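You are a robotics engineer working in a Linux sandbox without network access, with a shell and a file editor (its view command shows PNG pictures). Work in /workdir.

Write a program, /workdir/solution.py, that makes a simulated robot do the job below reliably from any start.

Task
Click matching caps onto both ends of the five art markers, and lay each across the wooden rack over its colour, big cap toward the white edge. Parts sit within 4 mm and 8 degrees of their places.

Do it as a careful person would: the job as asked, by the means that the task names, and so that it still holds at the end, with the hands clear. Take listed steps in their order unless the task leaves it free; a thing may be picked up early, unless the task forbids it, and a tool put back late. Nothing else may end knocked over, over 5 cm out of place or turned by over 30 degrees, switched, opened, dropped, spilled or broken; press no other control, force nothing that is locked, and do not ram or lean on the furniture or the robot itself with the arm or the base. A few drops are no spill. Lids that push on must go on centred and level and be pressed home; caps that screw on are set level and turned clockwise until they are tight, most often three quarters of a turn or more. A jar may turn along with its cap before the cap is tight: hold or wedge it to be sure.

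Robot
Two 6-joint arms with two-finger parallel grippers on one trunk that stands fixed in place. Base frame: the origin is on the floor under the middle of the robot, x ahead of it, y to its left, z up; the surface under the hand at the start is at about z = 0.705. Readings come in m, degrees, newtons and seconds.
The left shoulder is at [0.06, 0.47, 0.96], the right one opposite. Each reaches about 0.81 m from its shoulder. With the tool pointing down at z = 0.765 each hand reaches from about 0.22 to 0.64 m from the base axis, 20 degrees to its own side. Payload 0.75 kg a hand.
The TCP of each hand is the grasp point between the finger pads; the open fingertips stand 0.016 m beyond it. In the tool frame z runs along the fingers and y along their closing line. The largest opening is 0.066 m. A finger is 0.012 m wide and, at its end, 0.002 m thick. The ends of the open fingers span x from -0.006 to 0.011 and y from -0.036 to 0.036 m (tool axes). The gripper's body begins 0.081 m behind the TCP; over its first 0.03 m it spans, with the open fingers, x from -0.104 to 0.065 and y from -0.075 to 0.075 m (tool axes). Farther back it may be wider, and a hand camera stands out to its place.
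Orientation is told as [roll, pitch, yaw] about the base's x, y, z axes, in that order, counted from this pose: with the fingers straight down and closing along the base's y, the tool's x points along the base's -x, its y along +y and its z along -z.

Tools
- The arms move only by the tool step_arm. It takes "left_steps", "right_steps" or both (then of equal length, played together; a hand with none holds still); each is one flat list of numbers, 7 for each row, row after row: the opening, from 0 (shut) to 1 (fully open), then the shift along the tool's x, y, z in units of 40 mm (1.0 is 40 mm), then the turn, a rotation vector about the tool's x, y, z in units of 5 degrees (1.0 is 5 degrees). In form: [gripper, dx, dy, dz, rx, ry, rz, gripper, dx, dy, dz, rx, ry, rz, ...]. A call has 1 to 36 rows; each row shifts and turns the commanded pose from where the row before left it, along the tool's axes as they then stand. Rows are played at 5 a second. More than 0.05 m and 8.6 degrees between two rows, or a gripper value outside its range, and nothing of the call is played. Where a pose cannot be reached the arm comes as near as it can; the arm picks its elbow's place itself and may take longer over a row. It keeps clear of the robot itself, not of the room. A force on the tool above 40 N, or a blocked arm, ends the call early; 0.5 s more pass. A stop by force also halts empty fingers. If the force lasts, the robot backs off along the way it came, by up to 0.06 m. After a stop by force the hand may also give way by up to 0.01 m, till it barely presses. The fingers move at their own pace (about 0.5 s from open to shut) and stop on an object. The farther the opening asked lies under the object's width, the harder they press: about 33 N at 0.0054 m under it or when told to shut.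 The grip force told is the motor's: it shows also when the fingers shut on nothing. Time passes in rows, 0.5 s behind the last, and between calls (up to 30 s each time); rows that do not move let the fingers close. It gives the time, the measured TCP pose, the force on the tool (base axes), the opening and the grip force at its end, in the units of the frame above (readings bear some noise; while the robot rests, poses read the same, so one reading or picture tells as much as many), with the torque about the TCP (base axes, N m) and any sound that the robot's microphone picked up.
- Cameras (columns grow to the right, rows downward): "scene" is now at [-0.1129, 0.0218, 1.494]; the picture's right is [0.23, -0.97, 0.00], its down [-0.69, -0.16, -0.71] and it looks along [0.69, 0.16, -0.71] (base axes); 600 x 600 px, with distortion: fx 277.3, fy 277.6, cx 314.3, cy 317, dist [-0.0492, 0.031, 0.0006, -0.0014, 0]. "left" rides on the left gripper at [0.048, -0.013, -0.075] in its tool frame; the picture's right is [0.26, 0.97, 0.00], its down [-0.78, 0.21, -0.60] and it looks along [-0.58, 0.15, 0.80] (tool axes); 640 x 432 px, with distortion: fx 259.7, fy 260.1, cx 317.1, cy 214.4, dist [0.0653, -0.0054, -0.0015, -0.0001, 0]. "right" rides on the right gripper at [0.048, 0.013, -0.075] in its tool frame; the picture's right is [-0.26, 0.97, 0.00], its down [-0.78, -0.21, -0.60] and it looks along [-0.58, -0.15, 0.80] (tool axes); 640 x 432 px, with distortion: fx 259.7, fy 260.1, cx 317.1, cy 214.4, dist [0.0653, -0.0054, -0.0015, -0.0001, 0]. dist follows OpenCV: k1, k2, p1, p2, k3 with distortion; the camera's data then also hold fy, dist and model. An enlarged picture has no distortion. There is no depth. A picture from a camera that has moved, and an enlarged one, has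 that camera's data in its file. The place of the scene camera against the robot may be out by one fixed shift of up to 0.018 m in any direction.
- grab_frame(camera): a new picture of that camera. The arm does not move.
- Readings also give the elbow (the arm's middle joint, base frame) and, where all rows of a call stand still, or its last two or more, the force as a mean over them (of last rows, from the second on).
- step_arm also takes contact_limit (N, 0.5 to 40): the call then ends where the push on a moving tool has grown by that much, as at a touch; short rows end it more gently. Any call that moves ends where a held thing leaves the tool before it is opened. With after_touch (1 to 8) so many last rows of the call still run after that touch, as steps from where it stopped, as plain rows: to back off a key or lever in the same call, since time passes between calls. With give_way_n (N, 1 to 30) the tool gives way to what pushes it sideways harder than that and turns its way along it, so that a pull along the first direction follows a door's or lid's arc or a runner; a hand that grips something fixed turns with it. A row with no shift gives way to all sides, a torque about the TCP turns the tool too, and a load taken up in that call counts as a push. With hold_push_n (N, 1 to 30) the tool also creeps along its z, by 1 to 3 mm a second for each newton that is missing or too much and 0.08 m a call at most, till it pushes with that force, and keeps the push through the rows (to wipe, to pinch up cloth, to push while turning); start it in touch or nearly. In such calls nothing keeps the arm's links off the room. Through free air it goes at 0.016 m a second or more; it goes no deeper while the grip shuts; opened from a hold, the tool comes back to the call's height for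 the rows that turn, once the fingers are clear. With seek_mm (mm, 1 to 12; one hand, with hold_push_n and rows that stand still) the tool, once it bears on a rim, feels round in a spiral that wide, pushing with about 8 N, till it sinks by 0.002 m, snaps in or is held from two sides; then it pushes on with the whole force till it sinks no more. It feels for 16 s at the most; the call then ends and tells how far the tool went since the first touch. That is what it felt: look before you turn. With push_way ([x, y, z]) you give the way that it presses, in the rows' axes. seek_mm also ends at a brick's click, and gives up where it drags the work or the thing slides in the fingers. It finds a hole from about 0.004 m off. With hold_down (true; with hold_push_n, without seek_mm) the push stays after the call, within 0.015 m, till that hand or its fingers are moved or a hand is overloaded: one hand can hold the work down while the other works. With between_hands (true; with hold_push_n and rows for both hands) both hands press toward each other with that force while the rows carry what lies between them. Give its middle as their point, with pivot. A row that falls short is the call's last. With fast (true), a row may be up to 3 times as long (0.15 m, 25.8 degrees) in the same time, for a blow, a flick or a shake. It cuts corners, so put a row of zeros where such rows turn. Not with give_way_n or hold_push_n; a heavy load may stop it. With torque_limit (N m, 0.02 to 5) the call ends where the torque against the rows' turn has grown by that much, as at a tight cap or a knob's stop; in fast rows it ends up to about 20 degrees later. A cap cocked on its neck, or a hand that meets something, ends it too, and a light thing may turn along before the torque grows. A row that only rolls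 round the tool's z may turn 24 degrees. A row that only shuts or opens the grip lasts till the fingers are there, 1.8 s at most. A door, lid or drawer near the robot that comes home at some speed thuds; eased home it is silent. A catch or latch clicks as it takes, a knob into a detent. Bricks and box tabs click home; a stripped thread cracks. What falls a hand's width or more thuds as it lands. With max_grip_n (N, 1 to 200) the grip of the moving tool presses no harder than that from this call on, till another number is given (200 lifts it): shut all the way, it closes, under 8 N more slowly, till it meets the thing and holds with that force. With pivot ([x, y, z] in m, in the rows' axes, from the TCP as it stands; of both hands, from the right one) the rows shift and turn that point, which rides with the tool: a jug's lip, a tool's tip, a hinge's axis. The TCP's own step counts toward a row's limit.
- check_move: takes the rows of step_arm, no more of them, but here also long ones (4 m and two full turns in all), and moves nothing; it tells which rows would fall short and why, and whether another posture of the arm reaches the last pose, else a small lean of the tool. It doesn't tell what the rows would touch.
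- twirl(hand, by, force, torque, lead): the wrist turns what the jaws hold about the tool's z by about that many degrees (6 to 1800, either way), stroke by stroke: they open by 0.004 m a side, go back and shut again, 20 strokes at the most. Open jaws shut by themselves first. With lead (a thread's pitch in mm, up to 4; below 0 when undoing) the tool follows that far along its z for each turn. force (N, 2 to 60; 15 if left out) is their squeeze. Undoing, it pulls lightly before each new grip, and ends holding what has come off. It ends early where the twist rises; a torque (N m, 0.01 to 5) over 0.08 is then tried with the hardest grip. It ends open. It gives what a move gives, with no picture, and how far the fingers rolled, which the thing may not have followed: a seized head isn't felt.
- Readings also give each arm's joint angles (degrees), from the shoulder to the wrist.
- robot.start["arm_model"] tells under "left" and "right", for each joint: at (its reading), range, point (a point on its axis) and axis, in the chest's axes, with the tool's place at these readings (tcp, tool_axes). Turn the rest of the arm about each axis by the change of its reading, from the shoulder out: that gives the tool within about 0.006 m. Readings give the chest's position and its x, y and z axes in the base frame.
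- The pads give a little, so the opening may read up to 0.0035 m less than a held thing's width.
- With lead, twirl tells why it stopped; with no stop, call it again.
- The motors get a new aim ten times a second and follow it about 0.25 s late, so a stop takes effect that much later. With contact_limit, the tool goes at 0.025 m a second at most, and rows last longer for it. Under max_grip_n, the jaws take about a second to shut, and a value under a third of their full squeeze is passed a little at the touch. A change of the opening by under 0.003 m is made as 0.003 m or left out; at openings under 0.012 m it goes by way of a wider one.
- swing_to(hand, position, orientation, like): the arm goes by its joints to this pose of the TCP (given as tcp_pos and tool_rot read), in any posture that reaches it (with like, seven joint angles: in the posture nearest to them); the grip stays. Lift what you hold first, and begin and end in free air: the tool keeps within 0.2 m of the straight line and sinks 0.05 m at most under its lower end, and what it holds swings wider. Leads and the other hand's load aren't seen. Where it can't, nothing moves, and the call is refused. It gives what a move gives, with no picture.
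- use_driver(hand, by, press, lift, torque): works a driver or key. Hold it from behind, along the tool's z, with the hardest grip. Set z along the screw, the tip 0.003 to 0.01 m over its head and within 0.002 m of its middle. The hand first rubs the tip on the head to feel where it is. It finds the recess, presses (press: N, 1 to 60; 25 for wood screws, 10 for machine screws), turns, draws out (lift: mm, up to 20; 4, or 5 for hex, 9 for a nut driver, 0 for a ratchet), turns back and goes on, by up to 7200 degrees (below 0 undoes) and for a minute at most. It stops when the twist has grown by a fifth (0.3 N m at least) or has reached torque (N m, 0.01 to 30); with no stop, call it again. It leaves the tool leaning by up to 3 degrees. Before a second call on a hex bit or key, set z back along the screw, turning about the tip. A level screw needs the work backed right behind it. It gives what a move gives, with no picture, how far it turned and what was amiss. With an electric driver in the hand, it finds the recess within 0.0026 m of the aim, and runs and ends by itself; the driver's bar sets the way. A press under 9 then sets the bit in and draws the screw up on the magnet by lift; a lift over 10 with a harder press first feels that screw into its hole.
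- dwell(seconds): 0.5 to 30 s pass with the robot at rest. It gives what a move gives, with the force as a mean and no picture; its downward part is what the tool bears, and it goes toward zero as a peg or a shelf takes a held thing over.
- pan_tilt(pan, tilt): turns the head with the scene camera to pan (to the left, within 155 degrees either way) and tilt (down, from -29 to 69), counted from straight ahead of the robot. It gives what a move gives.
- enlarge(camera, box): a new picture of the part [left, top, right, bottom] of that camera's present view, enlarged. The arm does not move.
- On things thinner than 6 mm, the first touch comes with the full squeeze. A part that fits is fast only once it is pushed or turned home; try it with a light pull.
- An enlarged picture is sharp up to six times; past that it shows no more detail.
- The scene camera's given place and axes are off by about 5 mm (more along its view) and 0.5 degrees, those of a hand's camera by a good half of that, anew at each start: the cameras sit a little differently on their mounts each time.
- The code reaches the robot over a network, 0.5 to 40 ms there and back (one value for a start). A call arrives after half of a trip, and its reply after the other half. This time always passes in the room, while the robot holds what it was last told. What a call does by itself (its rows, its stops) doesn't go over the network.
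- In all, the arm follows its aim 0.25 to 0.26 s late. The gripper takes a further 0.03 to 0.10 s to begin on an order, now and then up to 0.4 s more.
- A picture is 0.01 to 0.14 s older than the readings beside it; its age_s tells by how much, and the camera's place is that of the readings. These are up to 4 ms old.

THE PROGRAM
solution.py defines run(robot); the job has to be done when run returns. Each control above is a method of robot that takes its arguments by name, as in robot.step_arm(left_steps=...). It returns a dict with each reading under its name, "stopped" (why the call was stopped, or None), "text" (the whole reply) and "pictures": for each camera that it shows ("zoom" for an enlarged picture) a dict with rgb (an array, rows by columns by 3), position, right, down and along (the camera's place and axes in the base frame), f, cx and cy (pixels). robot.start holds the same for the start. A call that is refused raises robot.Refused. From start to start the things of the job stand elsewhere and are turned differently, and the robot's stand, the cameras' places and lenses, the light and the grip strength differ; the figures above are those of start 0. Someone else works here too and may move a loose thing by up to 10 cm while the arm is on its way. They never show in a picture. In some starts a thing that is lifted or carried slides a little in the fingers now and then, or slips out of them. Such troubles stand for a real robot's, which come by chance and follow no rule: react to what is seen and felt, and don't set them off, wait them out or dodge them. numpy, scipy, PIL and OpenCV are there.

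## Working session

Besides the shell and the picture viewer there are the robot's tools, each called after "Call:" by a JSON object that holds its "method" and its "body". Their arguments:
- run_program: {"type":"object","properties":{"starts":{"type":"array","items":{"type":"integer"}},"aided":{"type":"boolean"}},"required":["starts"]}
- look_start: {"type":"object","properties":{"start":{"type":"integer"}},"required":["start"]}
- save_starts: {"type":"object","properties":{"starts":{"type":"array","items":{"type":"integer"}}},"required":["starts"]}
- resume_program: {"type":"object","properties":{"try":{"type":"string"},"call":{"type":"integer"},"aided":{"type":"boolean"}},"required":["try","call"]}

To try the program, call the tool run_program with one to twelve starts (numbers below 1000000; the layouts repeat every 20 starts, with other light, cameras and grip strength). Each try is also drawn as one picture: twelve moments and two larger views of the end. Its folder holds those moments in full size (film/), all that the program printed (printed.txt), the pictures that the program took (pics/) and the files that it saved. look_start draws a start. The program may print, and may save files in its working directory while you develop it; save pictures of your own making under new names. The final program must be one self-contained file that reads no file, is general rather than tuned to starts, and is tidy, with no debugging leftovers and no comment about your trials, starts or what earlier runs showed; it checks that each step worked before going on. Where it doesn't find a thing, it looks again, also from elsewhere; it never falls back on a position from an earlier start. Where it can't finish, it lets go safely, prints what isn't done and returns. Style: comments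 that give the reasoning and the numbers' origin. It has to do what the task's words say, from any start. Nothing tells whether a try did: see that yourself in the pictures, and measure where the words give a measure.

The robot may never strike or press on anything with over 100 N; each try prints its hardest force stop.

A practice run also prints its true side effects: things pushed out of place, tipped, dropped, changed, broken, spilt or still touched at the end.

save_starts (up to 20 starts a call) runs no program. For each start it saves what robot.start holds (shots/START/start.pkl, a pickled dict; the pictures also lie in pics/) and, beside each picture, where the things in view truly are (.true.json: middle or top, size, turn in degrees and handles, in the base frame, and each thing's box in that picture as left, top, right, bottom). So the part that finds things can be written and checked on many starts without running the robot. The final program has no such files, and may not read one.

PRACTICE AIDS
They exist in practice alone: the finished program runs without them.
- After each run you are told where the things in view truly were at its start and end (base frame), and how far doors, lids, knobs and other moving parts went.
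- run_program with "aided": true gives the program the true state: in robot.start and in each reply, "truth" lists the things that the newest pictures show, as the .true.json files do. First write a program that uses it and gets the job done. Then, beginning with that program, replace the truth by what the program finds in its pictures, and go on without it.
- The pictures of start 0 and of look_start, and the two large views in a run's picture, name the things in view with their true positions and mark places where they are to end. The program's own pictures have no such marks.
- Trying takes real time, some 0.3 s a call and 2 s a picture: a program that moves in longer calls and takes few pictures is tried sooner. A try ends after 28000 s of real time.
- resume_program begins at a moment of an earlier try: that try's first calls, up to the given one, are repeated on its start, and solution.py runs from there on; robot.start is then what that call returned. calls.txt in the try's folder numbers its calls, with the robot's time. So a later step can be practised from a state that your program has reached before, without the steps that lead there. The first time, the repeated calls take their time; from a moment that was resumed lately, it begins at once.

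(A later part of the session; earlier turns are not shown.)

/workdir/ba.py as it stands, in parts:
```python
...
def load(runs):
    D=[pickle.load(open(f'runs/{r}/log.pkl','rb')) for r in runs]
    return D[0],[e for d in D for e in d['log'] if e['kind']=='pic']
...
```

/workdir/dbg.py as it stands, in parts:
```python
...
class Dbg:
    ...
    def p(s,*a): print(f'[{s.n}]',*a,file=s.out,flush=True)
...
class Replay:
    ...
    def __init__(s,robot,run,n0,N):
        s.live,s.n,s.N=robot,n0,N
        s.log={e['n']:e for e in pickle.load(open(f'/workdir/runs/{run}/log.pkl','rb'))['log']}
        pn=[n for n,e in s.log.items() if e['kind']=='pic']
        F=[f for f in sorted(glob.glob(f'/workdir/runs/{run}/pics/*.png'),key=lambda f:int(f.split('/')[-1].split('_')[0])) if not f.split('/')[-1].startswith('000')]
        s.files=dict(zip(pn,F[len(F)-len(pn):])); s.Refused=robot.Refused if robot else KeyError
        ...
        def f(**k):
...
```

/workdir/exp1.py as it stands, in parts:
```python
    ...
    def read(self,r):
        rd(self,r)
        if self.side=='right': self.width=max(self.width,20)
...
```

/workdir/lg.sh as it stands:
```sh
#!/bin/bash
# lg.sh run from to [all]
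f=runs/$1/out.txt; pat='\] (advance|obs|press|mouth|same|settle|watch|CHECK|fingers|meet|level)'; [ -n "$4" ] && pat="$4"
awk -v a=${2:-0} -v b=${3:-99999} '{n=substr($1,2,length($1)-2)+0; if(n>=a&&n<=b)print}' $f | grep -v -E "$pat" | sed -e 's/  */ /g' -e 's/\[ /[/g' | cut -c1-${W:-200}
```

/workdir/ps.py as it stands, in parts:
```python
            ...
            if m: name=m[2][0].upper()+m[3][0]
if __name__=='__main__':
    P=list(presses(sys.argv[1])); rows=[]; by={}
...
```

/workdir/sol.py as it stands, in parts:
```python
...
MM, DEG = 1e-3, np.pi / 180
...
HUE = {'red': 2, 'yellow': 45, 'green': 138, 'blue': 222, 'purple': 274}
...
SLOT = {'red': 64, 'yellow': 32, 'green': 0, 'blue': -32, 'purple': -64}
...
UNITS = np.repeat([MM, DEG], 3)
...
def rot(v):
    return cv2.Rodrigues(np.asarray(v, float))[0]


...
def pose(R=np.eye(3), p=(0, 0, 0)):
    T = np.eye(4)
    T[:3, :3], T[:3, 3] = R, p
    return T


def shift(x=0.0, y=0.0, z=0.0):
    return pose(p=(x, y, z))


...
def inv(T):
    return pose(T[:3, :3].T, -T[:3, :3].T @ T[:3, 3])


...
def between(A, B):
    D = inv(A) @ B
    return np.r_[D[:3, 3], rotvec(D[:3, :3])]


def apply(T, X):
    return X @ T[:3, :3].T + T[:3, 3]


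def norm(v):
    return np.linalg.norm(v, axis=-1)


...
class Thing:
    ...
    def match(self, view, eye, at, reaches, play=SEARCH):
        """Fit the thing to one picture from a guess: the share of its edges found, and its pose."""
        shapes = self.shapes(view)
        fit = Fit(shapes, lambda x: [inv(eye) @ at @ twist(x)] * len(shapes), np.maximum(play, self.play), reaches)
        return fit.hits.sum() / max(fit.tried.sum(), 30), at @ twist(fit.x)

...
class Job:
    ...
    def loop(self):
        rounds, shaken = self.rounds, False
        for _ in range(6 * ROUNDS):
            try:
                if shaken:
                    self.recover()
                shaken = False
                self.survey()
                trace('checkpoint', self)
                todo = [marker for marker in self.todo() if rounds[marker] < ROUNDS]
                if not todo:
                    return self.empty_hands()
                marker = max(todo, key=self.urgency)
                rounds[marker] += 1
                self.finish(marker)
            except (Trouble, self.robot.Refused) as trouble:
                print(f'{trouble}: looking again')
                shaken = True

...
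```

```bash
cd /workdir; python pc.py 018_start13 m.png 3 1.0 42f 44f 51f 53f 44 43 ; ls runs/018_start13/fits | head -30; ./lg.sh 018_start13 20 70 'xxxx' | cut -c1-260
```

```text
006.jpg
008.jpg
011.jpg
015.jpg
018.jpg
024.jpg
028.jpg
033.jpg
044.jpg
044_1.jpg
044_2.jpg
053.jpg
053_1.jpg
053_2.jpg
076.jpg
076_1.jpg
076_2.jpg
085.jpg
085_1.jpg
085_2.jpg
100.jpg
100_1.jpg
100_2.jpg
109.jpg
109_1.jpg
109_2.jpg
129.jpg
142.jpg
162.jpg
167.jpg
[21] settle left 2 [-0.3 -0.21 0.02] [-0.27 -0.03 -0.06]
[24] obs left [0.27 -1.05 0.48 0.11 0.09 0.08] <red marker> [0.61 -0.12 -1.42 0.57 -0.06] l112/168 hits 488 1067
[25] plan small red cap right 0.0 tilt 0 way 1 roll 0
[28] obs right [3.44 -0.51 1.4 0.64 -0.4 -0.22] hits 322 833
[28] sight small red cap 1.0 [0.37 -0.04 0.02 -0. -0. -0.01]
[30] settle right 1 [0.6 0.36 0.22] [-0.1 -0.09 -0.21]
[33] obs right [0.37 0.08 -0.26 -0.11 -0.04 0.07] <small red cap> [0.03 0.07 -1.02 1.73 0.34] r44/64 hits 295 894
[33] meet 0
[37] settle left 1 [0.56 -2.38 0.38] [0.23 0.05 0.15]
[37] settle right 0 [-1.06 0.89 -1.23] [-0.2 -0.24 0.19]
[38] advance 40 [39.34 0.1 -1.18] [0.27 -0.06]
[39] advance 32 [34.93 -0.82 -1.37] [-0.23 0.01]
[40] advance 32 [34.82 -0.66 -1.25] [-0.15 -0.06]
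[41] advance 32 [31.07 0.53 0.24] [0.06 0.03]
[44] obs left [6.5 0.52 6.03 -0.5 0. 1.26] right [4.9 -0.11 -1.48 0.21 1.59 0.31] <red marker> [-0.18 0.14 0.52 -0.28 0.04] l117/169 r12/71 s122/188 <small red cap> [-0.12 0.21 -0.47 -0.21 0.08] r34/6
[44] watch [19.71 0.52 7.2 ] [2.76 -0. ]
[45] advance 29 [26.26 1.24 1.75] [0.34 0.14]
[46] advance 29 [27.47 0.58 1.95] [-0.14 0.04]
[47] advance 29 [27.85 0.12 0.94] [-0.07 0.12]
[48] advance 26.0 [25.79 -0.17 -0.53] [0.02 -0.24]
[49] advance 23.0 [22.98 0.03 0.61] [-0.07 0.12]
[50] advance 20.0 [20.07 -0.85 0.09] [-0.12 -0.23]
[53] obs left [0.47 0.04 0.31 -0.02 0.03 0.08] right [-0.25 -0.13 -0.4 0.04 0.08 0.03] <red marker> [-0.02 0.01 0.02 -0.58 0.06] l119/169 r21/66 s115/188 <small red cap> [0.05 -0.05 0.03 -0.17 0.27] r
[53] watch [19.77 -0.97 0.93] [-0.05 0.02]
[54] advance 19.0 [19.46 -1.3 0.52] [0.01 0.26]
[55] advance 16.25 [17.63 -0.68 0.58] [-0.34 0.09]
[56] advance 13.5 [17.39 -0.52 0.51] [-0.4 -0. ]
[57] advance 13.5 [17.4 -0.48 0.39] [-0.47 -0.08]
[58] advance 13.5 [17.36 -0.22 0.29] [-0.47 0.05]
[59] advance 13.5 [17.37 -0.21 0.47] [-0.2 0.07]
[60] advance 10.75 [17.23 -0.5 0.1 ] [0.36 0.1 ]
[61] advance 10.75 [17.1 -0.18 -0.15] [-0.25 -0.16]
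[62] advance 10.75 [17.28 -0.24 -0.09] [-0.11 -0.16]
[63] advance 10.75 [17.13 -0.33 -0.18] [0.23 -0.09]
[63] retry [17.13 -0.33 -0.18 0.23 -0.09]
[64] advance 22.084722037443164 [17.27 -0.57 -0.32] [0.08 -0.11]
[65] advance 22.084722037443164 [17.51 -0.41 -0.35] [-0.07 0.02]
[66] advance 22.084722037443164 [17.52 -0.34 -0.36] [-0.09 0.31]
[67] advance 22.084722037443164 [17.42 -0.32 -0.4 ] [-0.16 0.24]
[68] advance 27.042361018721582 [17.9 0.42 -0.53] [0.05 -0.46]
[69] advance 27.042361018721582 [23.52 -0.77 -0.12] [0.2 0.2]
[70] advance 27.042361018721582 [24.85 0.09 0.33] [0.08 -0.1 ][ WARN:0@0.007] global loadsave.cpp:275 findDecoder imread_('runs/018_start13/fits/042.jpg'): can't open/read file: check file path/integrity
Traceback (most recent call last):
  File "/workdir/pc.py", line 15, in <module>
    s=sc*432/im.shape[0]; im=cv2.resize(im,None,fx=s,fy=s,interpolation=cv2.INTER_AREA if s<1 else cv2.INTER_CUBIC); cv2.putText(im,str(n),(4,16),0,.55,(0,255,255),2); ims.append(im)
             ^^^^^^^^
AttributeError: 'NoneType' object has no attribute 'shape'
```

```bash
cd /workdir/runs/018_start13/fits; python -c "
import cv2,numpy as np
ims=[cv2.imread(f) for f in ['044.jpg','044_1.jpg','044_2.jpg','053.jpg','053_1.jpg','053_2.jpg']]
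ims=[cv2.resize(i,None,fx=450/i.shape[0],fy=450/i.shape[0],interpolation=cv2.INTER_AREA) for i in ims]
cv2.imwrite('/workdir/m.png',np.vstack([np.hstack(ims[:3]),np.hstack(ims[3:])]))"
```

```text
(no output)
```

View /workdir/m.png

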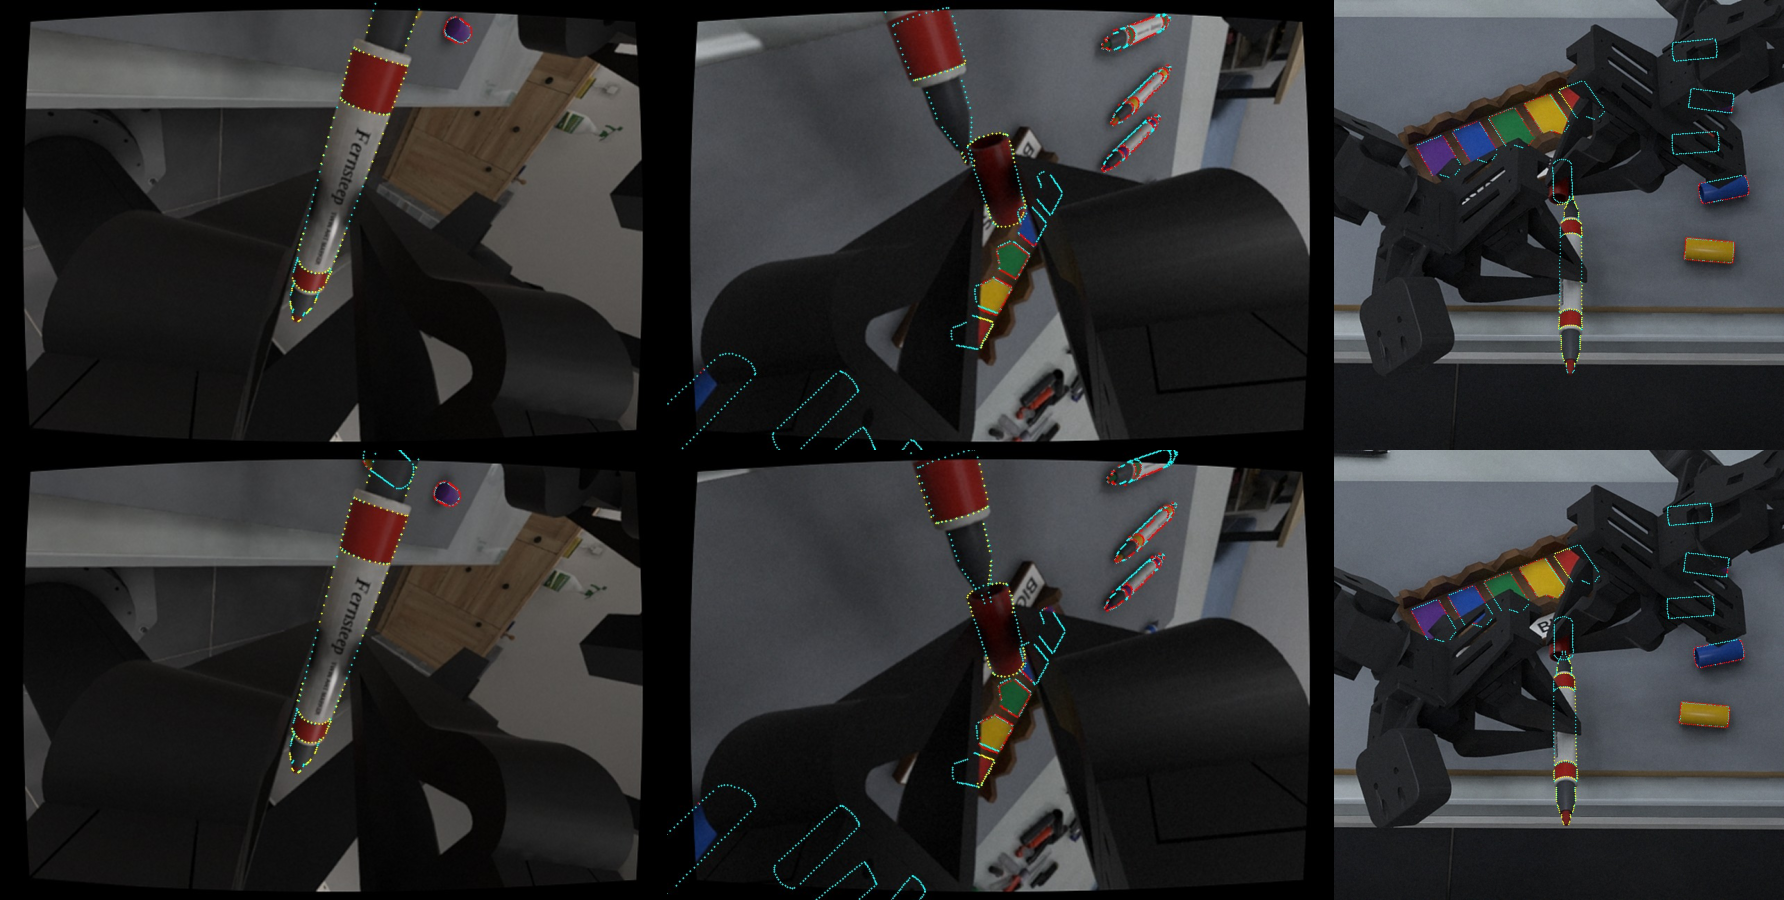

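```bash
cd /workdir/runs/018_start13/fits; python -c "
import cv2,numpy as np
ims=[cv2.imread(f)[0:400,260:560] for f in ['044_1.jpg','053_1.jpg','076_1.jpg','085_1.jpg']]
ims=[cv2.resize((255*(i/255.)**0.6).astype(np.uint8),None,fx=1.5,fy=1.5) for i in ims]
cv2.imwrite('/workdir/m.png',np.hstack(ims))"; cd /workdir;  W=400 ./lg.sh 018_start13 40 110 '\] (advance)'
```

```text
[44] obs left [6.5 0.52 6.03 -0.5 0. 1.26] right [4.9 -0.11 -1.48 0.21 1.59 0.31] <red marker> [-0.18 0.14 0.52 -0.28 0.04] l117/169 r12/71 s122/188 <small red cap> [-0.12 0.21 -0.47 -0.21 0.08] r34/64 s2/63 hits 1070 2237
[44] watch [19.71 0.52 7.2 ] [2.76 -0. ]
[53] obs left [0.47 0.04 0.31 -0.02 0.03 0.08] right [-0.25 -0.13 -0.4 0.04 0.08 0.03] <red marker> [-0.02 0.01 0.02 -0.58 0.06] l119/169 r21/66 s115/188 <small red cap> [0.05 -0.05 0.03 -0.17 0.27] r33/64 s0/63 hits 1012 2303
[53] watch [19.77 -0.97 0.93] [-0.05 0.02]
[63] retry [17.13 -0.33 -0.18 0.23 -0.09]
[76] obs left [-0.07 -0.45 0.05 -0.03 -0.05 0.06] right [-0.19 0.35 0.23 0.02 -0. -0.1 ] <red marker> [-0.05 -0. -0.02 -0.49 -0.54] l124/168 r15/39 s128/188 <small red cap> [0.06 0.11 -0.06 0.49 -0.2 ] r36/64 s1/63 hits 1033 2218
[76] watch [31.55 -0.92 0.85] [0.01 0.81]
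[85] obs left [0.04 0.13 0.04 -0.03 0.03 0.03] right [-0.18 -0.16 0.25 -0.04 -0.01 0.06] <red marker> [0.02 -0.02 -0.08 0.09 0.07] l125/168 r29/57 s118/188 <small red cap> [-0.01 -0.02 -0. 0.71 -0.26] r37/64 s2/63 hits 1050 2290
[85] watch [21.65 -0.31 -0.45] [0.77 0.29]
[91] retry [17.83 -0.92 1.11 -0.03 0.36]
[100] obs left [-0.06 -0.12 -0.08 -0.01 -0.02 -0.01] right [-0.44 0. -0.1 0.04 -0.01 -0.05] <red marker> [-0.04 0.01 0.05 -0.42 -0.3 ] l124/168 r23/43 s127/188 <small red cap> [0.05 0.01 -0.1 -1.13 0.04] r35/64 s1/63 hits 1040 2213
[100] watch [31.04 -0.04 1.59] [-1.66 0.55]
[109] obs left [0.22 0.04 0.18 -0.05 0. 0.01] right [0.36 0.06 0.16 -0.03 -0.02 0.02] <red marker> [0.01 0. -0.01 0.05 0.1 ] l123/168 r31/60 s118/188 <small red cap> [-0.23 -0.06 0.33 0.37 -0.01] r39/64 s2/63 hits 1040 2304
[109] watch [21.12 -0.04 -0.93] [0.53 -0.08]
```

View /workdir/m.png

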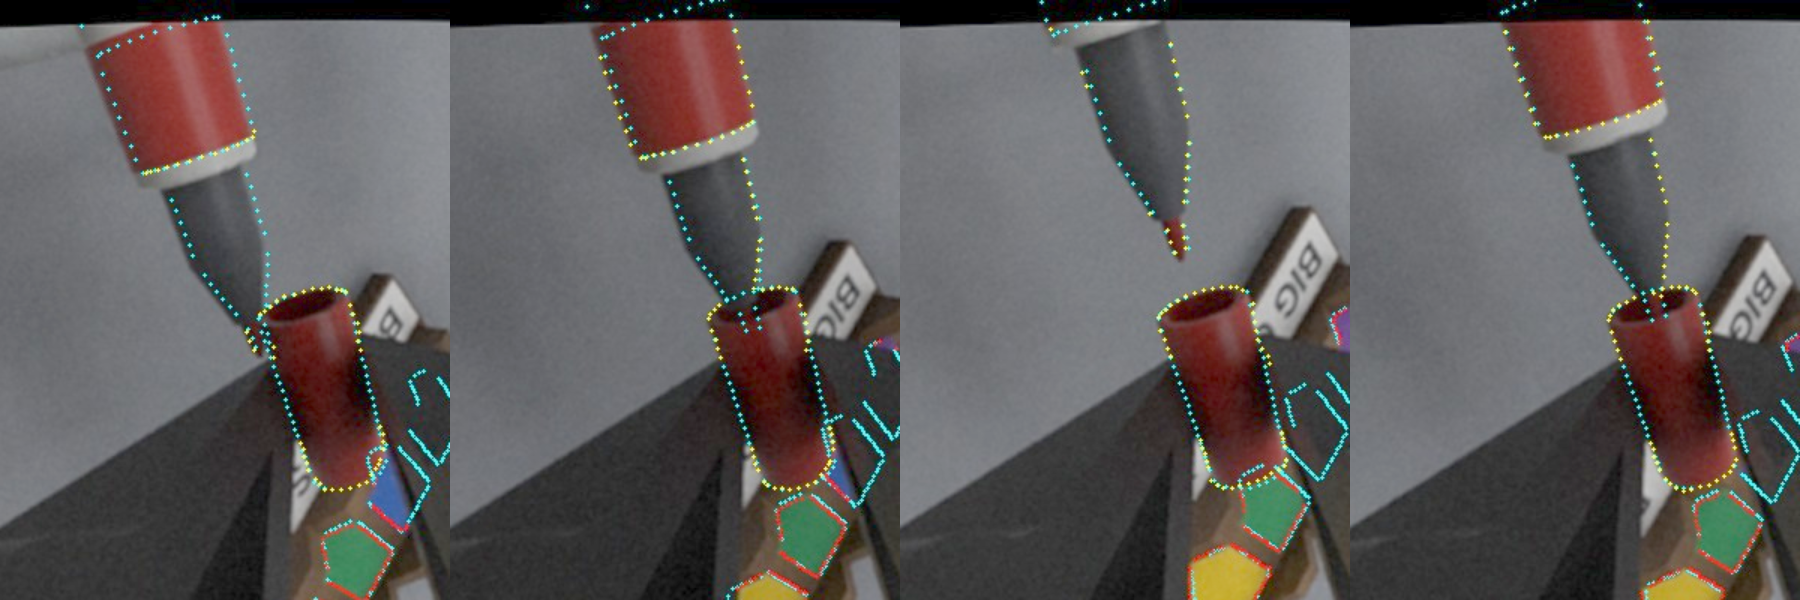

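```bash
cd /workdir; cat > sc.py <<'E'
# crops of the scene close-ups around the cap's mouth at watch calls
import sys,pickle,glob,re,cv2
from dbg import *
out=[]
for run in sys.argv[1:]:
    L=pickle.load(open(f'runs/{run}/log.pkl','rb')); log=L['log']
    pn=[e['n'] for e in log if e['kind']=='pic']
    F=[f for f in sorted(glob.glob(f'runs/{run}/pics/*.png'),key=lambda f:int(f.split('/')[-1].split('_')[0])) if not f.split('/')[-1].startswith('000')]
    M=dict(zip(pn,F[len(F)-len(pn):])); k=0
    for l in open(f'runs/{run}/out.txt'):
        m=re.match(r'\[(\d+)\] watch \[\s*([-\d.]+)',l)
        if m and (float(m[2])>27 or k==0):
            n=int(m[1]); e=[e for e in log if e['n']==n][0]
            X=apply(inv(L['head'])@e['hand']['right']@e['grip']['right'],np.array([0.014,0,0])); p=e['pic']; u=(X[:2]/X[2]*p['f']+[p['cx'],p['cy']]).astype(int)
            im=cv2.imread(M[n])[u[1]-50:u[1]+50,u[0]-45:u[0]+45]; im=cv2.resize((255*(im/255.)**0.7).astype(np.uint8),None,fx=2,fy=2,interpolation=cv2.INTER_CUBIC)
            cv2.putText(im,run[9:]+':'+str(n),(2,12),0,.45,(0,255,255),1); out.append(im); k+=1
            if k==10: break
    while len(out)%10: out.append(0*out[0])
cv2.imwrite('m.png',np.vstack([np.hstack(out[i:i+10]) for i in range(0,len(out),10)]))
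E
python sc.py 018_start13 018_start1 018_start6 018_start9 018_start12
```

```text
(no output)
```

View /workdir/m.png

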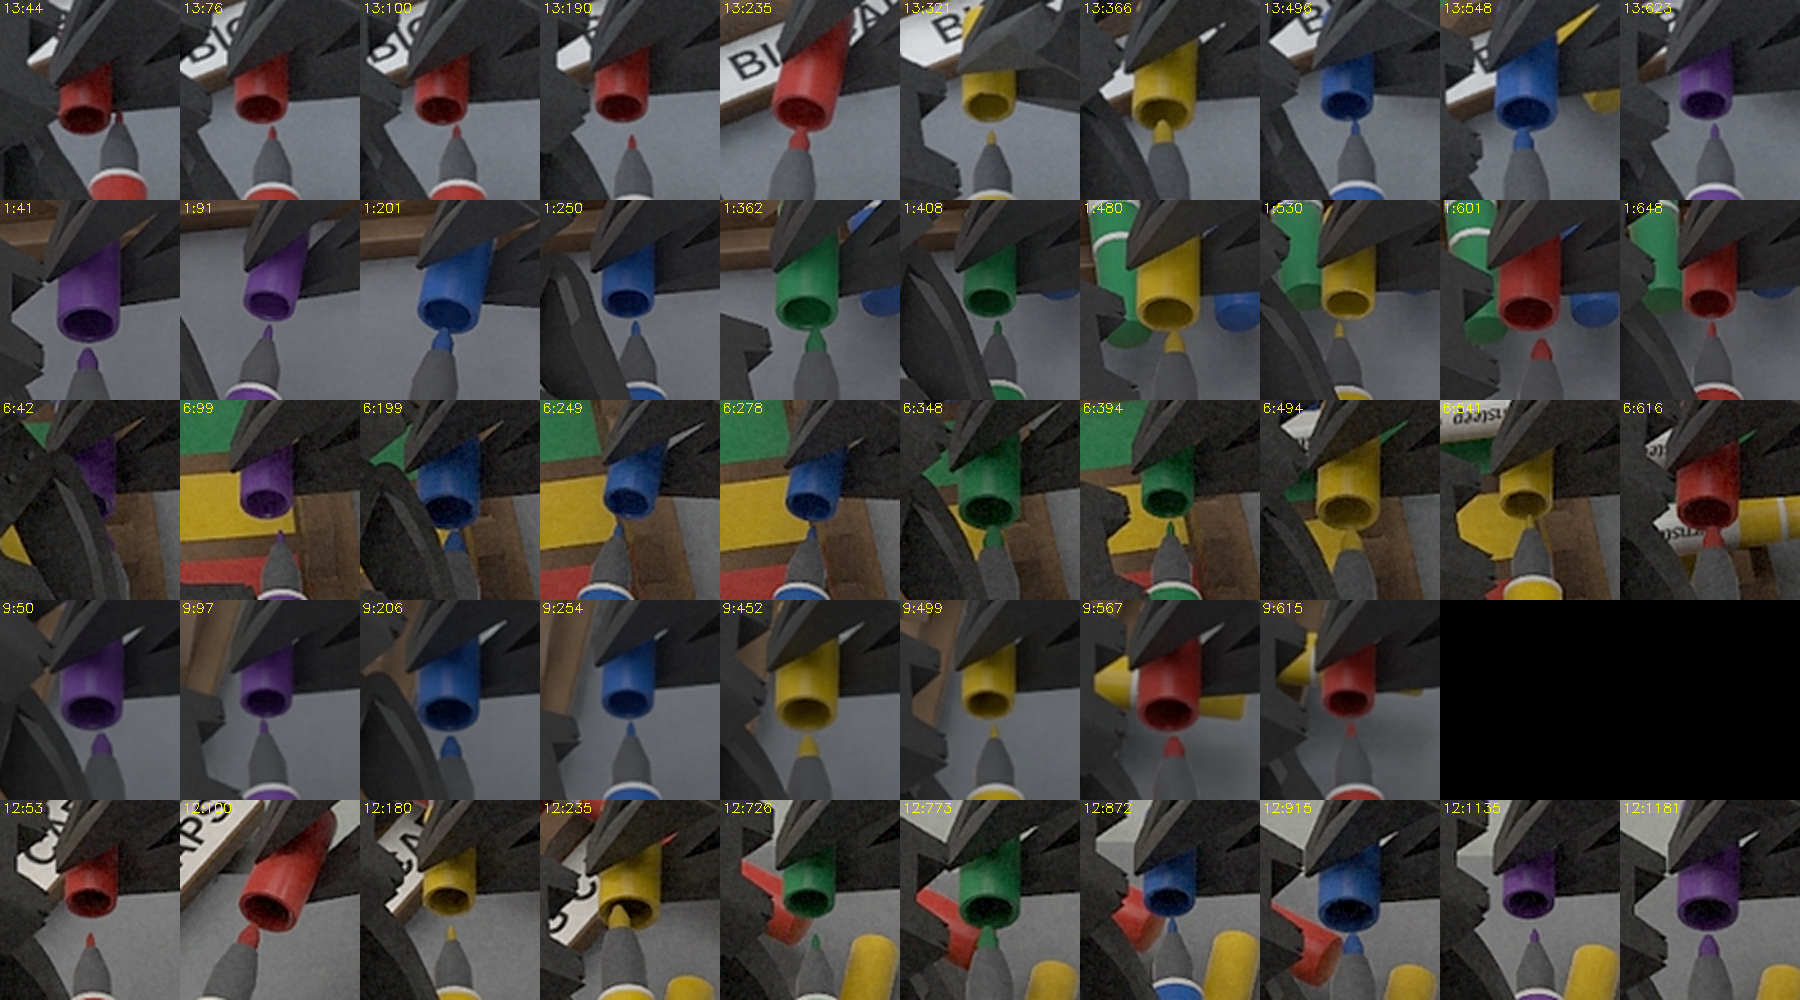

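```bash
cd /workdir; cat > ws.py <<'E'
import sys,re,glob,numpy as np
np.set_printoptions(precision=2,suppress=True,linewidth=200)
for f in sorted(glob.glob(f'runs/{sys.argv[1]}_*/out.txt')):
    W=[];S=[];F=[]; prev=None; new=False
    for l in open(f):
        if '] meet' in l: new=True
        if '] obs' in l: prev=l
        m=re.match(r'\[(\d+)\] watch \[([^\]]*)\]',l)
        if m:
            v=np.array(m[2].split(),float)
            if new: F.append(v); new=False
            if v[0]<13: W.append(v)
            s=re.findall(r's(\d+)/(\d+)',prev)
            if len(s)>1: S.append(int(s[1][0]))
    W=np.array(W);F=np.array(F)
    print(f.split('/')[1],'engaged mean',W[:,1:].mean(0),'sd',W[:,1:].std(0),'cap scene hits',np.percentile(S,[10,50,90]),'first watch',F[0],'later max',np.abs(F[1:,1:]).max(0))
E
python ws.py 018
```

```text
018_start1 engaged mean [-0.33  0.11] sd [0.47 0.27] cap scene hits [ 6.  17.  25.2] first watch [35.89 -2.45  2.13] later max [2.64 4.22]
018_start11 engaged mean [-0.27  0.1 ] sd [0.3  0.29] cap scene hits [ 9.  16.5 22. ] first watch [33.2   3.75  4.48] later max [3.32 3.47]
018_start12 engaged mean [-0.16  0.08] sd [0.27 0.34] cap scene hits [ 6.9 14.  23. ] first watch [35.6   1.05 -1.23] later max [1.98 3.48]
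018_start13 engaged mean [-0.05  0.13] sd [0.47 0.31] cap scene hits [ 1.  14.  24.1] first watch [19.71  0.52  7.2 ] later max [3.63 3.43]
018_start15 engaged mean [0.18 0.18] sd [0.56 0.17] cap scene hits [ 6.  11.  19.4] first watch [33.26  1.35  2.89] later max [3.73 4.3 ]
018_start17 engaged mean [-0.09  0.01] sd [0.4  0.34] cap scene hits [ 8.8 20.  27. ] first watch [33.14  2.32  3.22] later max [3.7  5.13]
018_start3 engaged mean [0.26 0.07] sd [0.28 0.13] cap scene hits [ 8.  18.5 29. ] first watch [40.75  3.2   5.24] later max [3.18 6.61]
018_start5 engaged mean [-0.63  0.12] sd [1.42 0.26] cap scene hits [ 0.  13.  24.7] first watch [36.    3.57  4.04] later max [4.22 3.22]
018_start6 engaged mean [-0.48  0.26] sd [0.41 0.24] cap scene hits [ 2.2  8.  19.8] first watch [39.32  4.42  3.35] later max [2.58 2.03]
018_start9 engaged mean [-0.11 -0.03] sd [0.67 0.22] cap scene hits [ 5.6 15.  24.4] first watch [36.93  0.32  2.96] later max [2.72 4.14]
```

```bash
cd /workdir; python - <<'E'
import json
d=json.load(open('shots/0/pics/000_scene.true.json'))
print(d.keys())
for t in d['things']:
    if 'red' in t['name'] or 'rack' in t['name']: print(t)
E
python - <<'E'
import pickle
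L=pickle.load(open('/workdir/runs/018_start1/log.pkl','rb'))['log']
print([ (e['n'],e['r']['heard']) for e in L if e['kind']=='call' and e['r'].get('heard')][:4])
tr=[e for e in L if e['kind']=='pic' and e['truth']][-1]['truth']
for t in tr:
    if 'red' in t['name'] or 'rack' in t['name']: print(t)
E
ls runs/018_start1/film
```

```text
dict_keys(['time_s', 'things'])
{'name': 'wooden marker rack', 'centre': [0.455, 0.094, 0.726], 'size': [0.094, 0.168, 0.023], 'yaw': 7.0, 'tilt': 0, 'foot_top_z': [0.714, 0.737], 'box': [306, 347, 357, 374]}
{'name': 'red art marker', 'centre': [0.472, 0.295, 0.721], 'size': [0.015, 0.015, 0.12], 'yaw': 92.0, 'tilt': 90, 'foot_top_z': [0.714, 0.729], 'box': [260, 340, 293, 350]}
{'name': 'big red art marker cap', 'centre': [0.42, -0.083, 0.722], 'size': [0.016, 0.016, 0.036], 'yaw': 101.0, 'tilt': 90, 'foot_top_z': [0.714, 0.73], 'box': [378, 374, 390, 381]}
{'name': 'small red art marker cap', 'centre': [0.36, -0.191, 0.721], 'size': [0.014, 0.014, 0.03], 'yaw': 105.0, 'tilt': 90, 'foot_top_z': [0.714, 0.728], 'box': [413, 398, 424, 404]}
[(68, 'snap'), (120, 'snap'), (226, 'snap'), (276, 'snap')]
{'name': 'wooden marker rack', 'centre': [0.536, 0.048, 0.726], 'size': [0.094, 0.168, 0.023], 'yaw': 7.0, 'tilt': 0, 'foot_top_z': [0.714, 0.737]}
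{'name': 'red art marker', 'centre': [0.538, 0.113, 0.738], 'size': [0.015, 0.015, 0.12], 'yaw': -87.0, 'tilt': 90, 'foot_top_z': [0.73, 0.745]}
{'name': 'big red art marker cap', 'centre': [0.586, 0.118, 0.738], 'size': [0.016, 0.016, 0.036], 'yaw': 97.0, 'tilt': 90, 'foot_top_z': [0.729, 0.746]}
{'name': 'small red art marker cap', 'centre': [0.464, 0.104, 0.738], 'size': [0.014, 0.014, 0.03], 'yaw': -83.0, 'tilt': 90, 'foot_top_z': [0.73, 0.745]}
00_0s.png
01_46s.png
02_91s.png
03_131s.png
04_186s.png
05_276s.png
06_342s.png
07_472s.png
08_646s.png
09_797s.png
10_934s.png
11_1080s.png
```

View /workdir/runs/018_start1/film.png

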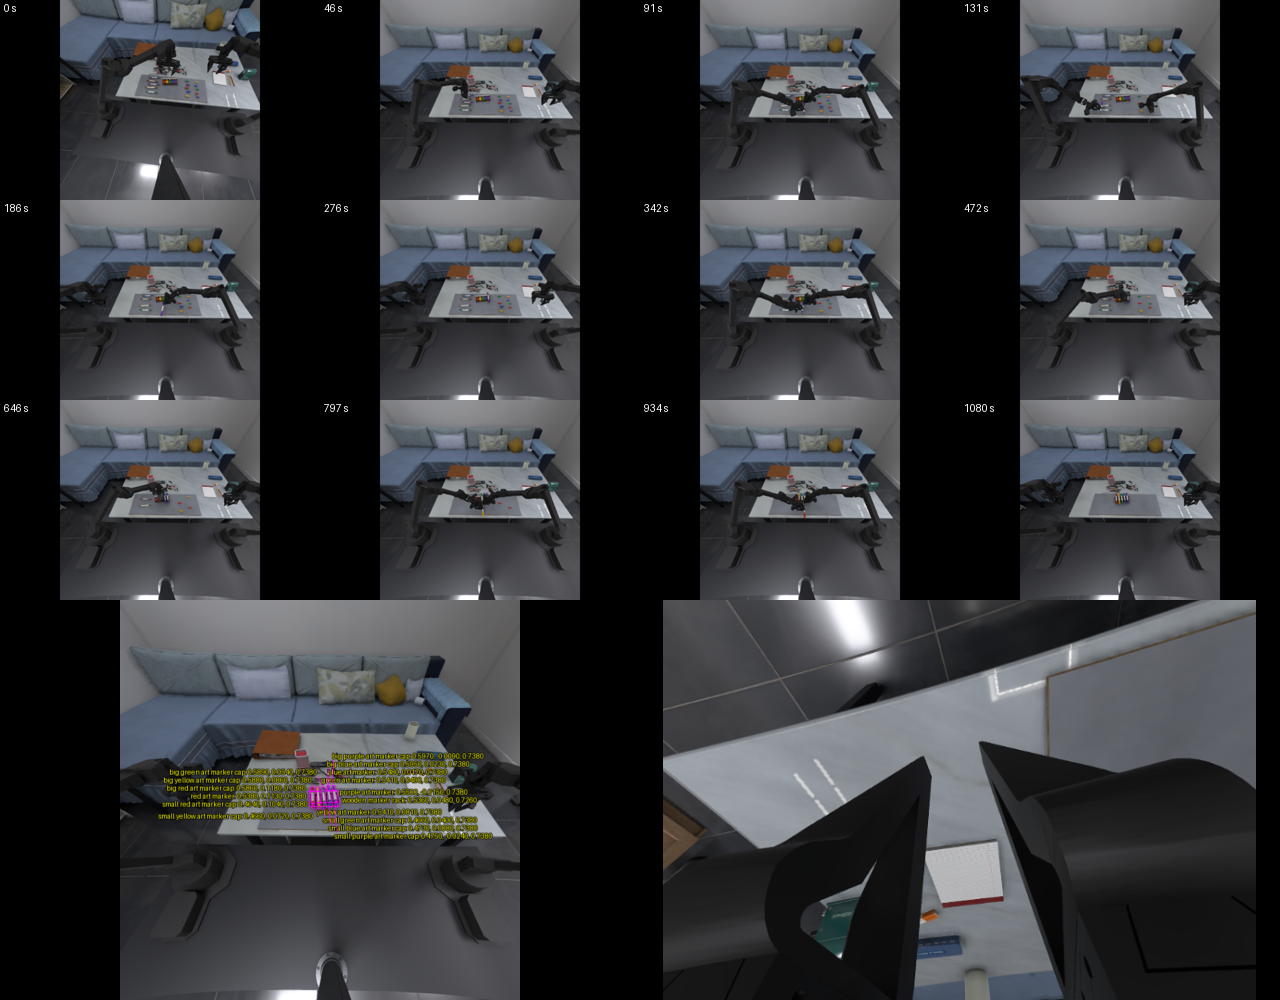

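```bash
cd /workdir; cat > ev.py <<'E'
# placement errors and rack moves from the logged truth
import sys,glob,re
from dbg import *
def errs(tr):
    r=tr['wooden marker rack']; R=pose(rot([0,0,r['yaw']*DEG]),r['centre'])@shift(-.007); out={}
    for c in HUE:
        b,s=tr.get(f'big {c} art marker cap'),tr.get(f'small {c} art marker cap')
        if not(b and s): continue
        b,s=(apply(inv(R),np.array(t['centre']))/MM for t in (b,s)); L=norm(b-s); m=s+(b-s)*60/123.2
        out[c]=(m[0],m[1]-SLOT[c],m[2],np.arctan2((b-s)[1],(b-s)[0])/DEG,L)
    return R,out
if __name__=='__main__':
  for f in sorted(glob.glob(f'runs/{sys.argv[1]}*/log.pkl')):
    log=pickle.load(open(f,'rb'))['log']; tr={}; T={}
    for e in log:
        if e['kind']=='pic' and e['truth']: tr={**tr,**{t['name']:t for t in e['truth']}}; T[e['n']]=tr
    txt=open(f.replace('log.pkl','out.txt')).read(); cks=[int(x) for x in re.findall(r'\[(\d+)\] CHECKPOINT',txt)]; print(f.split('/')[1])
    for m in re.finditer(r'\[(\d+)\] shelve (\w+) ([\d.]+) ([-\d.]+)',txt):
        n=int(m[1]); nx=min([k for k in cks if k>n],default=None)
        if nx is None or 'looking again' in ''.join(l for l in txt.split('\n') if l[:1]=='[' and l[1].isdigit() and n<=int(l[1:l.index(']')])<nx): continue
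        a=T[min(k for k in T if k>n)]; b=T[max(k for k in T if k<=nx)]; (Ra,ea),(Rb,eb)=errs(a),errs(b)
        e=[e for e in log if e['kind']=='pic' and e['n']>n][0]; g=e['grip'][m[2]]
        new=[c for c in eb if abs(eb[c][2]-12)<4 and not(c in ea and abs(ea[c][2]-12)<4)]
        print(f'  {n} {m[2][0]} strain {float(m[3]):.1f} roll {float(m[4]):.0f} tilt {np.arcsin(g[2,0])/DEG:.0f} gx {g[0,3]/MM:.0f} rack',(between(Ra,Rb)/UNITS)[[0,1,5]].round(0),[(c,np.round(eb[c],1).tolist()) for c in new])
    print('  end',{c:np.round(v,1)[[0,1,3]].tolist() for c,v in errs(tr)[1].items()})
E
python ev.py 018
```

```text
018_start1
  124 r strain 0.2 roll 10 tilt 17 gx 59 rack [0. 0. 0.] [('purple', [-3.4, 0.1, 12.0, 0.0, 122.9])]
  150 r strain 0.7 roll 15 tilt 30 gx 2 rack [0. 0. 0.] [('purple', [-1.5, -0.1, 12.0, 0.0, 122.9])]
  280 l strain 1.7 roll -20 tilt 20 gx 2 rack [-3.  6.  0.] [('blue', [-6.6, 0.2, 12.0, -0.5, 122.8])]
  313 l strain 0.8 roll -20 tilt 25 gx 3 rack [-1.  1.  0.] [('blue', [-0.6, -0.5, 12.0, -0.5, 122.8])]
  437 l strain 0.5 roll -15 tilt 15 gx 2 rack [-1.  1. -1.] [('green', [-2.7, -0.7, 12.0, 0.1, 122.7])]
  559 l strain 0.1 roll -5 tilt 14 gx 1 rack [0. 0. 0.] [('yellow', [1.2, -0.4, 12.0, 0.5, 123.8])]
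  678 l strain 0.0 roll -5 tilt 4 gx 3 rack [0. 0. 0.] [('red', [2.0, -0.3, 12.0, 0.5, 122.8])]
  705 l strain 0.1 roll -5 tilt 16 gx 2 rack [0. 0. 0.] [('yellow', [1.4, 0.7, 12.0, -0.5, 122.8])]
  730 l strain 0.1 roll -5 tilt 15 gx 2 rack [0. 0. 0.] [('yellow', [0.3, -0.1, 12.0, -0.5, 122.8])]
  end {'red': [2.2, -0.1, -0.5], 'yellow': [0.3, -0.1, -0.5], 'green': [-3.2, 0.1, -0.5], 'blue': [-0.5, -0.0, 0.0], 'purple': [-2.5, -0.0, 0.0]}
018_start11
  122 r strain 0.0 roll 0 tilt 0 gx 67 rack [0. 0. 0.] [('red', [1.6, 0.4, 12.0, -0.3, 123.0])]
  249 r strain 0.1 roll -5 tilt 2 gx 68 rack [0. 0. 0.] [('yellow', [-0.4, -0.1, 12.0, -0.3, 123.0])]
  379 r strain 0.3 roll -10 tilt -4 gx 62 rack [0. 0. 0.] [('green', [1.2, 0.1, 12.0, -0.3, 123.0])]
  627 r strain 0.0 roll 0 tilt -0 gx 3 rack [0. 0. 0.] [('red', [-0.6, 0.5, 12.0, 0.6, 123.4])]
  908 r strain 0.0 roll -5 tilt 5 gx 3 rack [0. 0. 0.] [('green', [0.0, -0.4, 12.0, -0.1, 123.2])]
  1270 r strain 3.2 roll 0 tilt 0 gx 1 rack [0. 0. 0.] [('green', [1.8, -0.2, 12.0, 0.2, 123.2])]
  end {'red': [217.0, -40.1, 126.0], 'yellow': [-20.6, 31.9, -0.0], 'green': [1.8, -0.2, 0.2], 'blue': [190.0, 2.9, 126.0], 'purple': [142.4, 5.3, 126.0]}
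018_start12
  133 r strain 0.2 roll 0 tilt -30 gx 58 rack [0. 0. 0.] [('red', [0.5, -0.3, 12.0, 0.3, 122.9])]
  267 l strain 1.3 roll 20 tilt 0 gx 10 rack [-1. -6.  0.] []
  305 l strain 0.8 roll 20 tilt 4 gx 2 rack [-1. -6.  0.] []
  344 l strain 0.6 roll 15 tilt 3 gx 3 rack [0. 0. 0.] []
  414 l strain 1.3 roll 20 tilt 5 gx 3 rack [-0. -1.  0.] [('red', [1.2, -0.5, 12.0, 0.3, 122.6])]
  436 l strain 1.1 roll 20 tilt 4 gx 3 rack [-0. -5.  1.] [('red', [1.3, 0.1, 12.0, -0.4, 123.4])]
  487 l strain 1.0 roll 20 tilt 5 gx 3 rack [-1. -3.  0.] [('red', [2.0, -0.0, 12.0, 0.2, 123.7])]
  523 l strain 1.1 roll 15 tilt 9 gx 4 rack [-0. -4.  1.] [('red', [0.2, -0.0, 12.0, -0.2, 124.0])]
  578 l strain 0.7 roll 20 tilt 5 gx 2 rack [-2. -7.  0.] [('red', [-0.2, -0.3, 12.0, 0.4, 122.1])]
  633 l strain 0.5 roll 15 tilt 5 gx 2 rack [-2. -1.  0.] [('red', [0.5, -0.5, 12.0, 0.2, 123.5])]
  802 l strain 0.0 roll 0 tilt -3 gx 2 rack [0. 0. 0.] [('green', [-1.8, 0.2, 12.0, -0.4, 123.2])]
  834 l strain 0.0 roll 0 tilt -2 gx 2 rack [0. 0. 0.] [('green', [-0.4, -0.1, 12.0, -0.4, 123.2])]
  953 l strain 0.0 roll 0 tilt -1 gx 2 rack [-1. -3.  0.] [('blue', [-5.7, -0.3, 11.5, -0.5, 124.6])]
  1047 l strain 0.0 roll 0 tilt 0 gx 2 rack [0. 0. 0.] [('green', [1.6, -0.4, 12.0, -0.7, 123.2])]
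  1091 l strain 0.0 roll 0 tilt 0 gx 2 rack [ 1. -1.  0.] [('blue', [0.6, 0.3, 11.5, 0.1, 124.5])]
  1211 l strain 0.0 roll 0 tilt -1 gx 2 rack [0. 0. 0.] [('purple', [0.0, 0.3, 12.0, 0.3, 123.2])]
  1239 l strain 0.0 roll 0 tilt -0 gx 3 rack [0. 0. 0.] [('blue', [1.5, -0.3, 11.5, 0.4, 125.4])]
  end {'red': [169.8, -119.7, 164.7], 'yellow': [86.5, 25.1, -136.5], 'green': [1.6, -0.5, 0.3], 'blue': [1.5, -0.3, 0.4], 'purple': [-0.6, -0.6, -0.1]}
018_start13
  268 r strain 0.1 roll -5 tilt -24 gx 61 rack [0. 0. 0.] [('red', [-0.8, -0.1, 12.0, -0.4, 123.0])]
  399 l strain 2.1 roll 20 tilt -13 gx 2 rack [ 2. -3. -1.] [('yellow', [0.3, -0.2, 12.0, -0.0, 123.4])]
  579 l strain 0.2 roll 10 tilt 3 gx 0 rack [0. 0. 0.] [('blue', [-0.4, -0.4, 12.0, 0.6, 123.0])]
  700 l strain 0.0 roll 0 tilt -2 gx 2 rack [0. 0. 0.] [('purple', [1.1, -0.6, 12.0, 0.6, 123.0])]
  end {'red': [-1.9, -0.2, 0.6], 'yellow': [0.0, -0.7, 0.4], 'green': [59.2, 205.1, -160.4], 'blue': [-0.4, -0.4, 0.6], 'purple': [1.1, -0.6, 0.6]}
018_start15
  120 l strain 0.3 roll -10 tilt 11 gx 2 rack [-1.  3. -1.] [('purple', [-4.9, 0.1, 12.0, -0.3, 123.1])]
  152 l strain 0.2 roll -10 tilt 13 gx 2 rack [0. 0. 0.] [('purple', [-0.9, -0.2, 12.0, -0.8, 123.1])]
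  281 l strain 0.0 roll -5 tilt 11 gx 2 rack [ 0. -2. -1.] [('blue', [0.6, 0.2, 12.0, 0.7, 123.1])]
  455 l strain 0.0 roll 0 tilt 0 gx 2 rack [0. 0. 0.] [('yellow', [0.2, 0.3, 12.0, 0.7, 123.1])]
  573 l strain 0.0 roll 0 tilt 1 gx 2 rack [0. 0. 0.] [('red', [0.5, 0.3, 12.0, 0.7, 123.1])]
  end {'red': [0.5, 0.3, 0.7], 'yellow': [0.2, 0.3, 0.7], 'green': [129.7, -217.3, 49.8], 'blue': [0.6, 0.2, 0.7], 'purple': [1.2, 0.2, 0.7]}
018_start17
  115 r strain 0.0 roll 0 tilt 1 gx 62 rack [0. 0. 0.] [('purple', [0.3, 0.5, 12.0, 0.5, 122.8])]
  243 r strain 0.1 roll 5 tilt -0 gx 62 rack [0. 0. 0.] [('blue', [1.0, 0.3, 12.0, 0.1, 123.1])]
  363 r strain 0.2 roll 10 tilt 6 gx 62 rack [0. 0. 0.] [('green', [-0.6, 0.3, 12.0, 0.5, 122.8])]
  488 r strain 1.6 roll 10 tilt 3 gx 64 rack [0. 0. 0.] [('yellow', [-2.0, -0.1, 12.0, 0.5, 122.8])]
  end {'red': [-165.5, -72.6, 135.0], 'yellow': [-146.5, 19.7, -45.0], 'green': [-164.9, 33.3, -45.0], 'blue': [-0.1, -13.8, -87.4], 'purple': [-16.7, -7.6, -89.7]}
018_start3
  120 l strain 0.0 roll 0 tilt 3 gx 0 rack [-0. -1.  0.] [('purple', [-0.5, 0.2, 12.0, 0.0, 122.8])]
  247 l strain 0.0 roll 0 tilt 6 gx -0 rack [0. 0. 0.] []
  370 l strain 0.0 roll 0 tilt 4 gx 0 rack [0. 0. 0.] [('green', [0.0, 0.1, 12.0, -0.2, 123.7])]
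  489 l strain 0.0 roll 0 tilt 4 gx 2 rack [0. 0. 0.] [('yellow', [0.0, 0.2, 12.0, -0.4, 122.4])]
  611 l strain 0.0 roll 0 tilt 3 gx 2 rack [0. 0. 0.] [('red', [1.2, 0.3, 12.0, -0.6, 123.3])]
  end {'red': [1.2, 0.3, -0.6], 'yellow': [0.0, 0.2, -0.4], 'green': [0.0, 0.1, -0.2], 'blue': [2.0, -56.3, -42.5], 'purple': [-0.0, 0.0, -0.2]}
018_start5
  700 l strain 0.3 roll 10 tilt 20 gx 2 rack [-1. -1.  0.] [('green', [-1.7, 0.5, 12.0, 0.5, 123.1])]
  828 l strain 0.2 roll 10 tilt 12 gx 3 rack [-2. -1. -1.] [('blue', [-3.3, 0.2, 12.0, -0.0, 123.4])]
  958 l strain 0.2 roll 5 tilt 8 gx 3 rack [0. 0. 0.] [('purple', [0.5, 0.1, 12.0, 0.4, 123.7])]
  990 l strain 0.2 roll 5 tilt 15 gx 3 rack [0. 0. 0.] [('blue', [0.4, 0.1, 12.0, 0.1, 122.4])]
  end {'red': [90.3, -402.3, 32.2], 'yellow': [165.3, -343.4, -101.4], 'green': [-1.9, 0.1, -0.0], 'blue': [0.4, 0.1, 0.1], 'purple': [-1.1, 0.1, 0.1]}
018_start6
  129 l strain 1.8 roll -15 tilt -30 gx 2 rack [2. 3. 3.] [('purple', [5.8, -0.4, 12.0, -0.1, 122.5])]
  159 l strain 0.9 roll -15 tilt -30 gx 2 rack [0. 1. 1.] [('purple', [1.8, 0.2, 12.0, -0.2, 122.8])]
  306 l strain 0.6 roll -15 tilt -19 gx 3 rack [1. 2. 0.] [('blue', [2.2, -0.4, 12.0, -0.2, 122.8])]
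  425 l strain 0.3 roll -10 tilt -15 gx 1 rack [1. 2. 0.] [('green', [5.0, 0.6, 12.0, -0.2, 122.8])]
  451 l strain 0.2 roll -10 tilt -15 gx 2 rack [0. 0. 0.] [('green', [-1.3, -0.3, 12.0, -0.2, 122.8])]
  571 l strain 0.1 roll -5 tilt -9 gx 3 rack [0. 0. 0.] [('yellow', [1.3, -0.3, 12.0, -0.2, 122.8])]
  690 l strain 0.1 roll -5 tilt -3 gx 3 rack [0. 0. 0.] [('red', [0.9, -0.2, 12.0, -0.6, 122.6])]
  end {'red': [0.9, -0.2, -0.6], 'yellow': [1.3, -0.3, -0.2], 'green': [-1.3, -0.3, -0.2], 'blue': [2.2, -0.4, -0.2], 'purple': [1.2, -0.2, -0.7]}
018_start9
  127 l strain 3.9 roll -30 tilt -9 gx 2 rack [1. 6. 2.] []
  156 l strain 2.0 roll -30 tilt -20 gx 3 rack [1. 0. 1.] []
  293 l strain 1.3 roll -20 tilt -19 gx 2 rack [-0.  1.  0.] [('blue', [4.6, -1.5, 9.0, -0.3, 123.6])]
  323 l strain 0.8 roll -20 tilt -20 gx 1 rack [ 0. -1.  0.] [('blue', [0.4, -0.7, 9.0, 0.1, 123.5])]
  526 l strain 0.2 roll -10 tilt -4 gx 3 rack [0. 0. 0.] [('yellow', [-1.5, -1.2, 15.0, 0.1, 123.5])]
  646 l strain 0.0 roll -5 tilt 2 gx 3 rack [-0.  1.  0.] [('red', [0.9, -0.4, 12.0, 0.1, 122.5]), ('purple', [-0.1, -0.2, 12.0, 0.1, 122.5])]
  end {'red': [0.9, -0.4, 0.1], 'yellow': [-1.7, -0.2, 0.1], 'green': [-273.8, 56.6, -34.2], 'blue': [0.9, -0.1, 0.5], 'purple': [-0.1, -0.2, 0.1]}
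```

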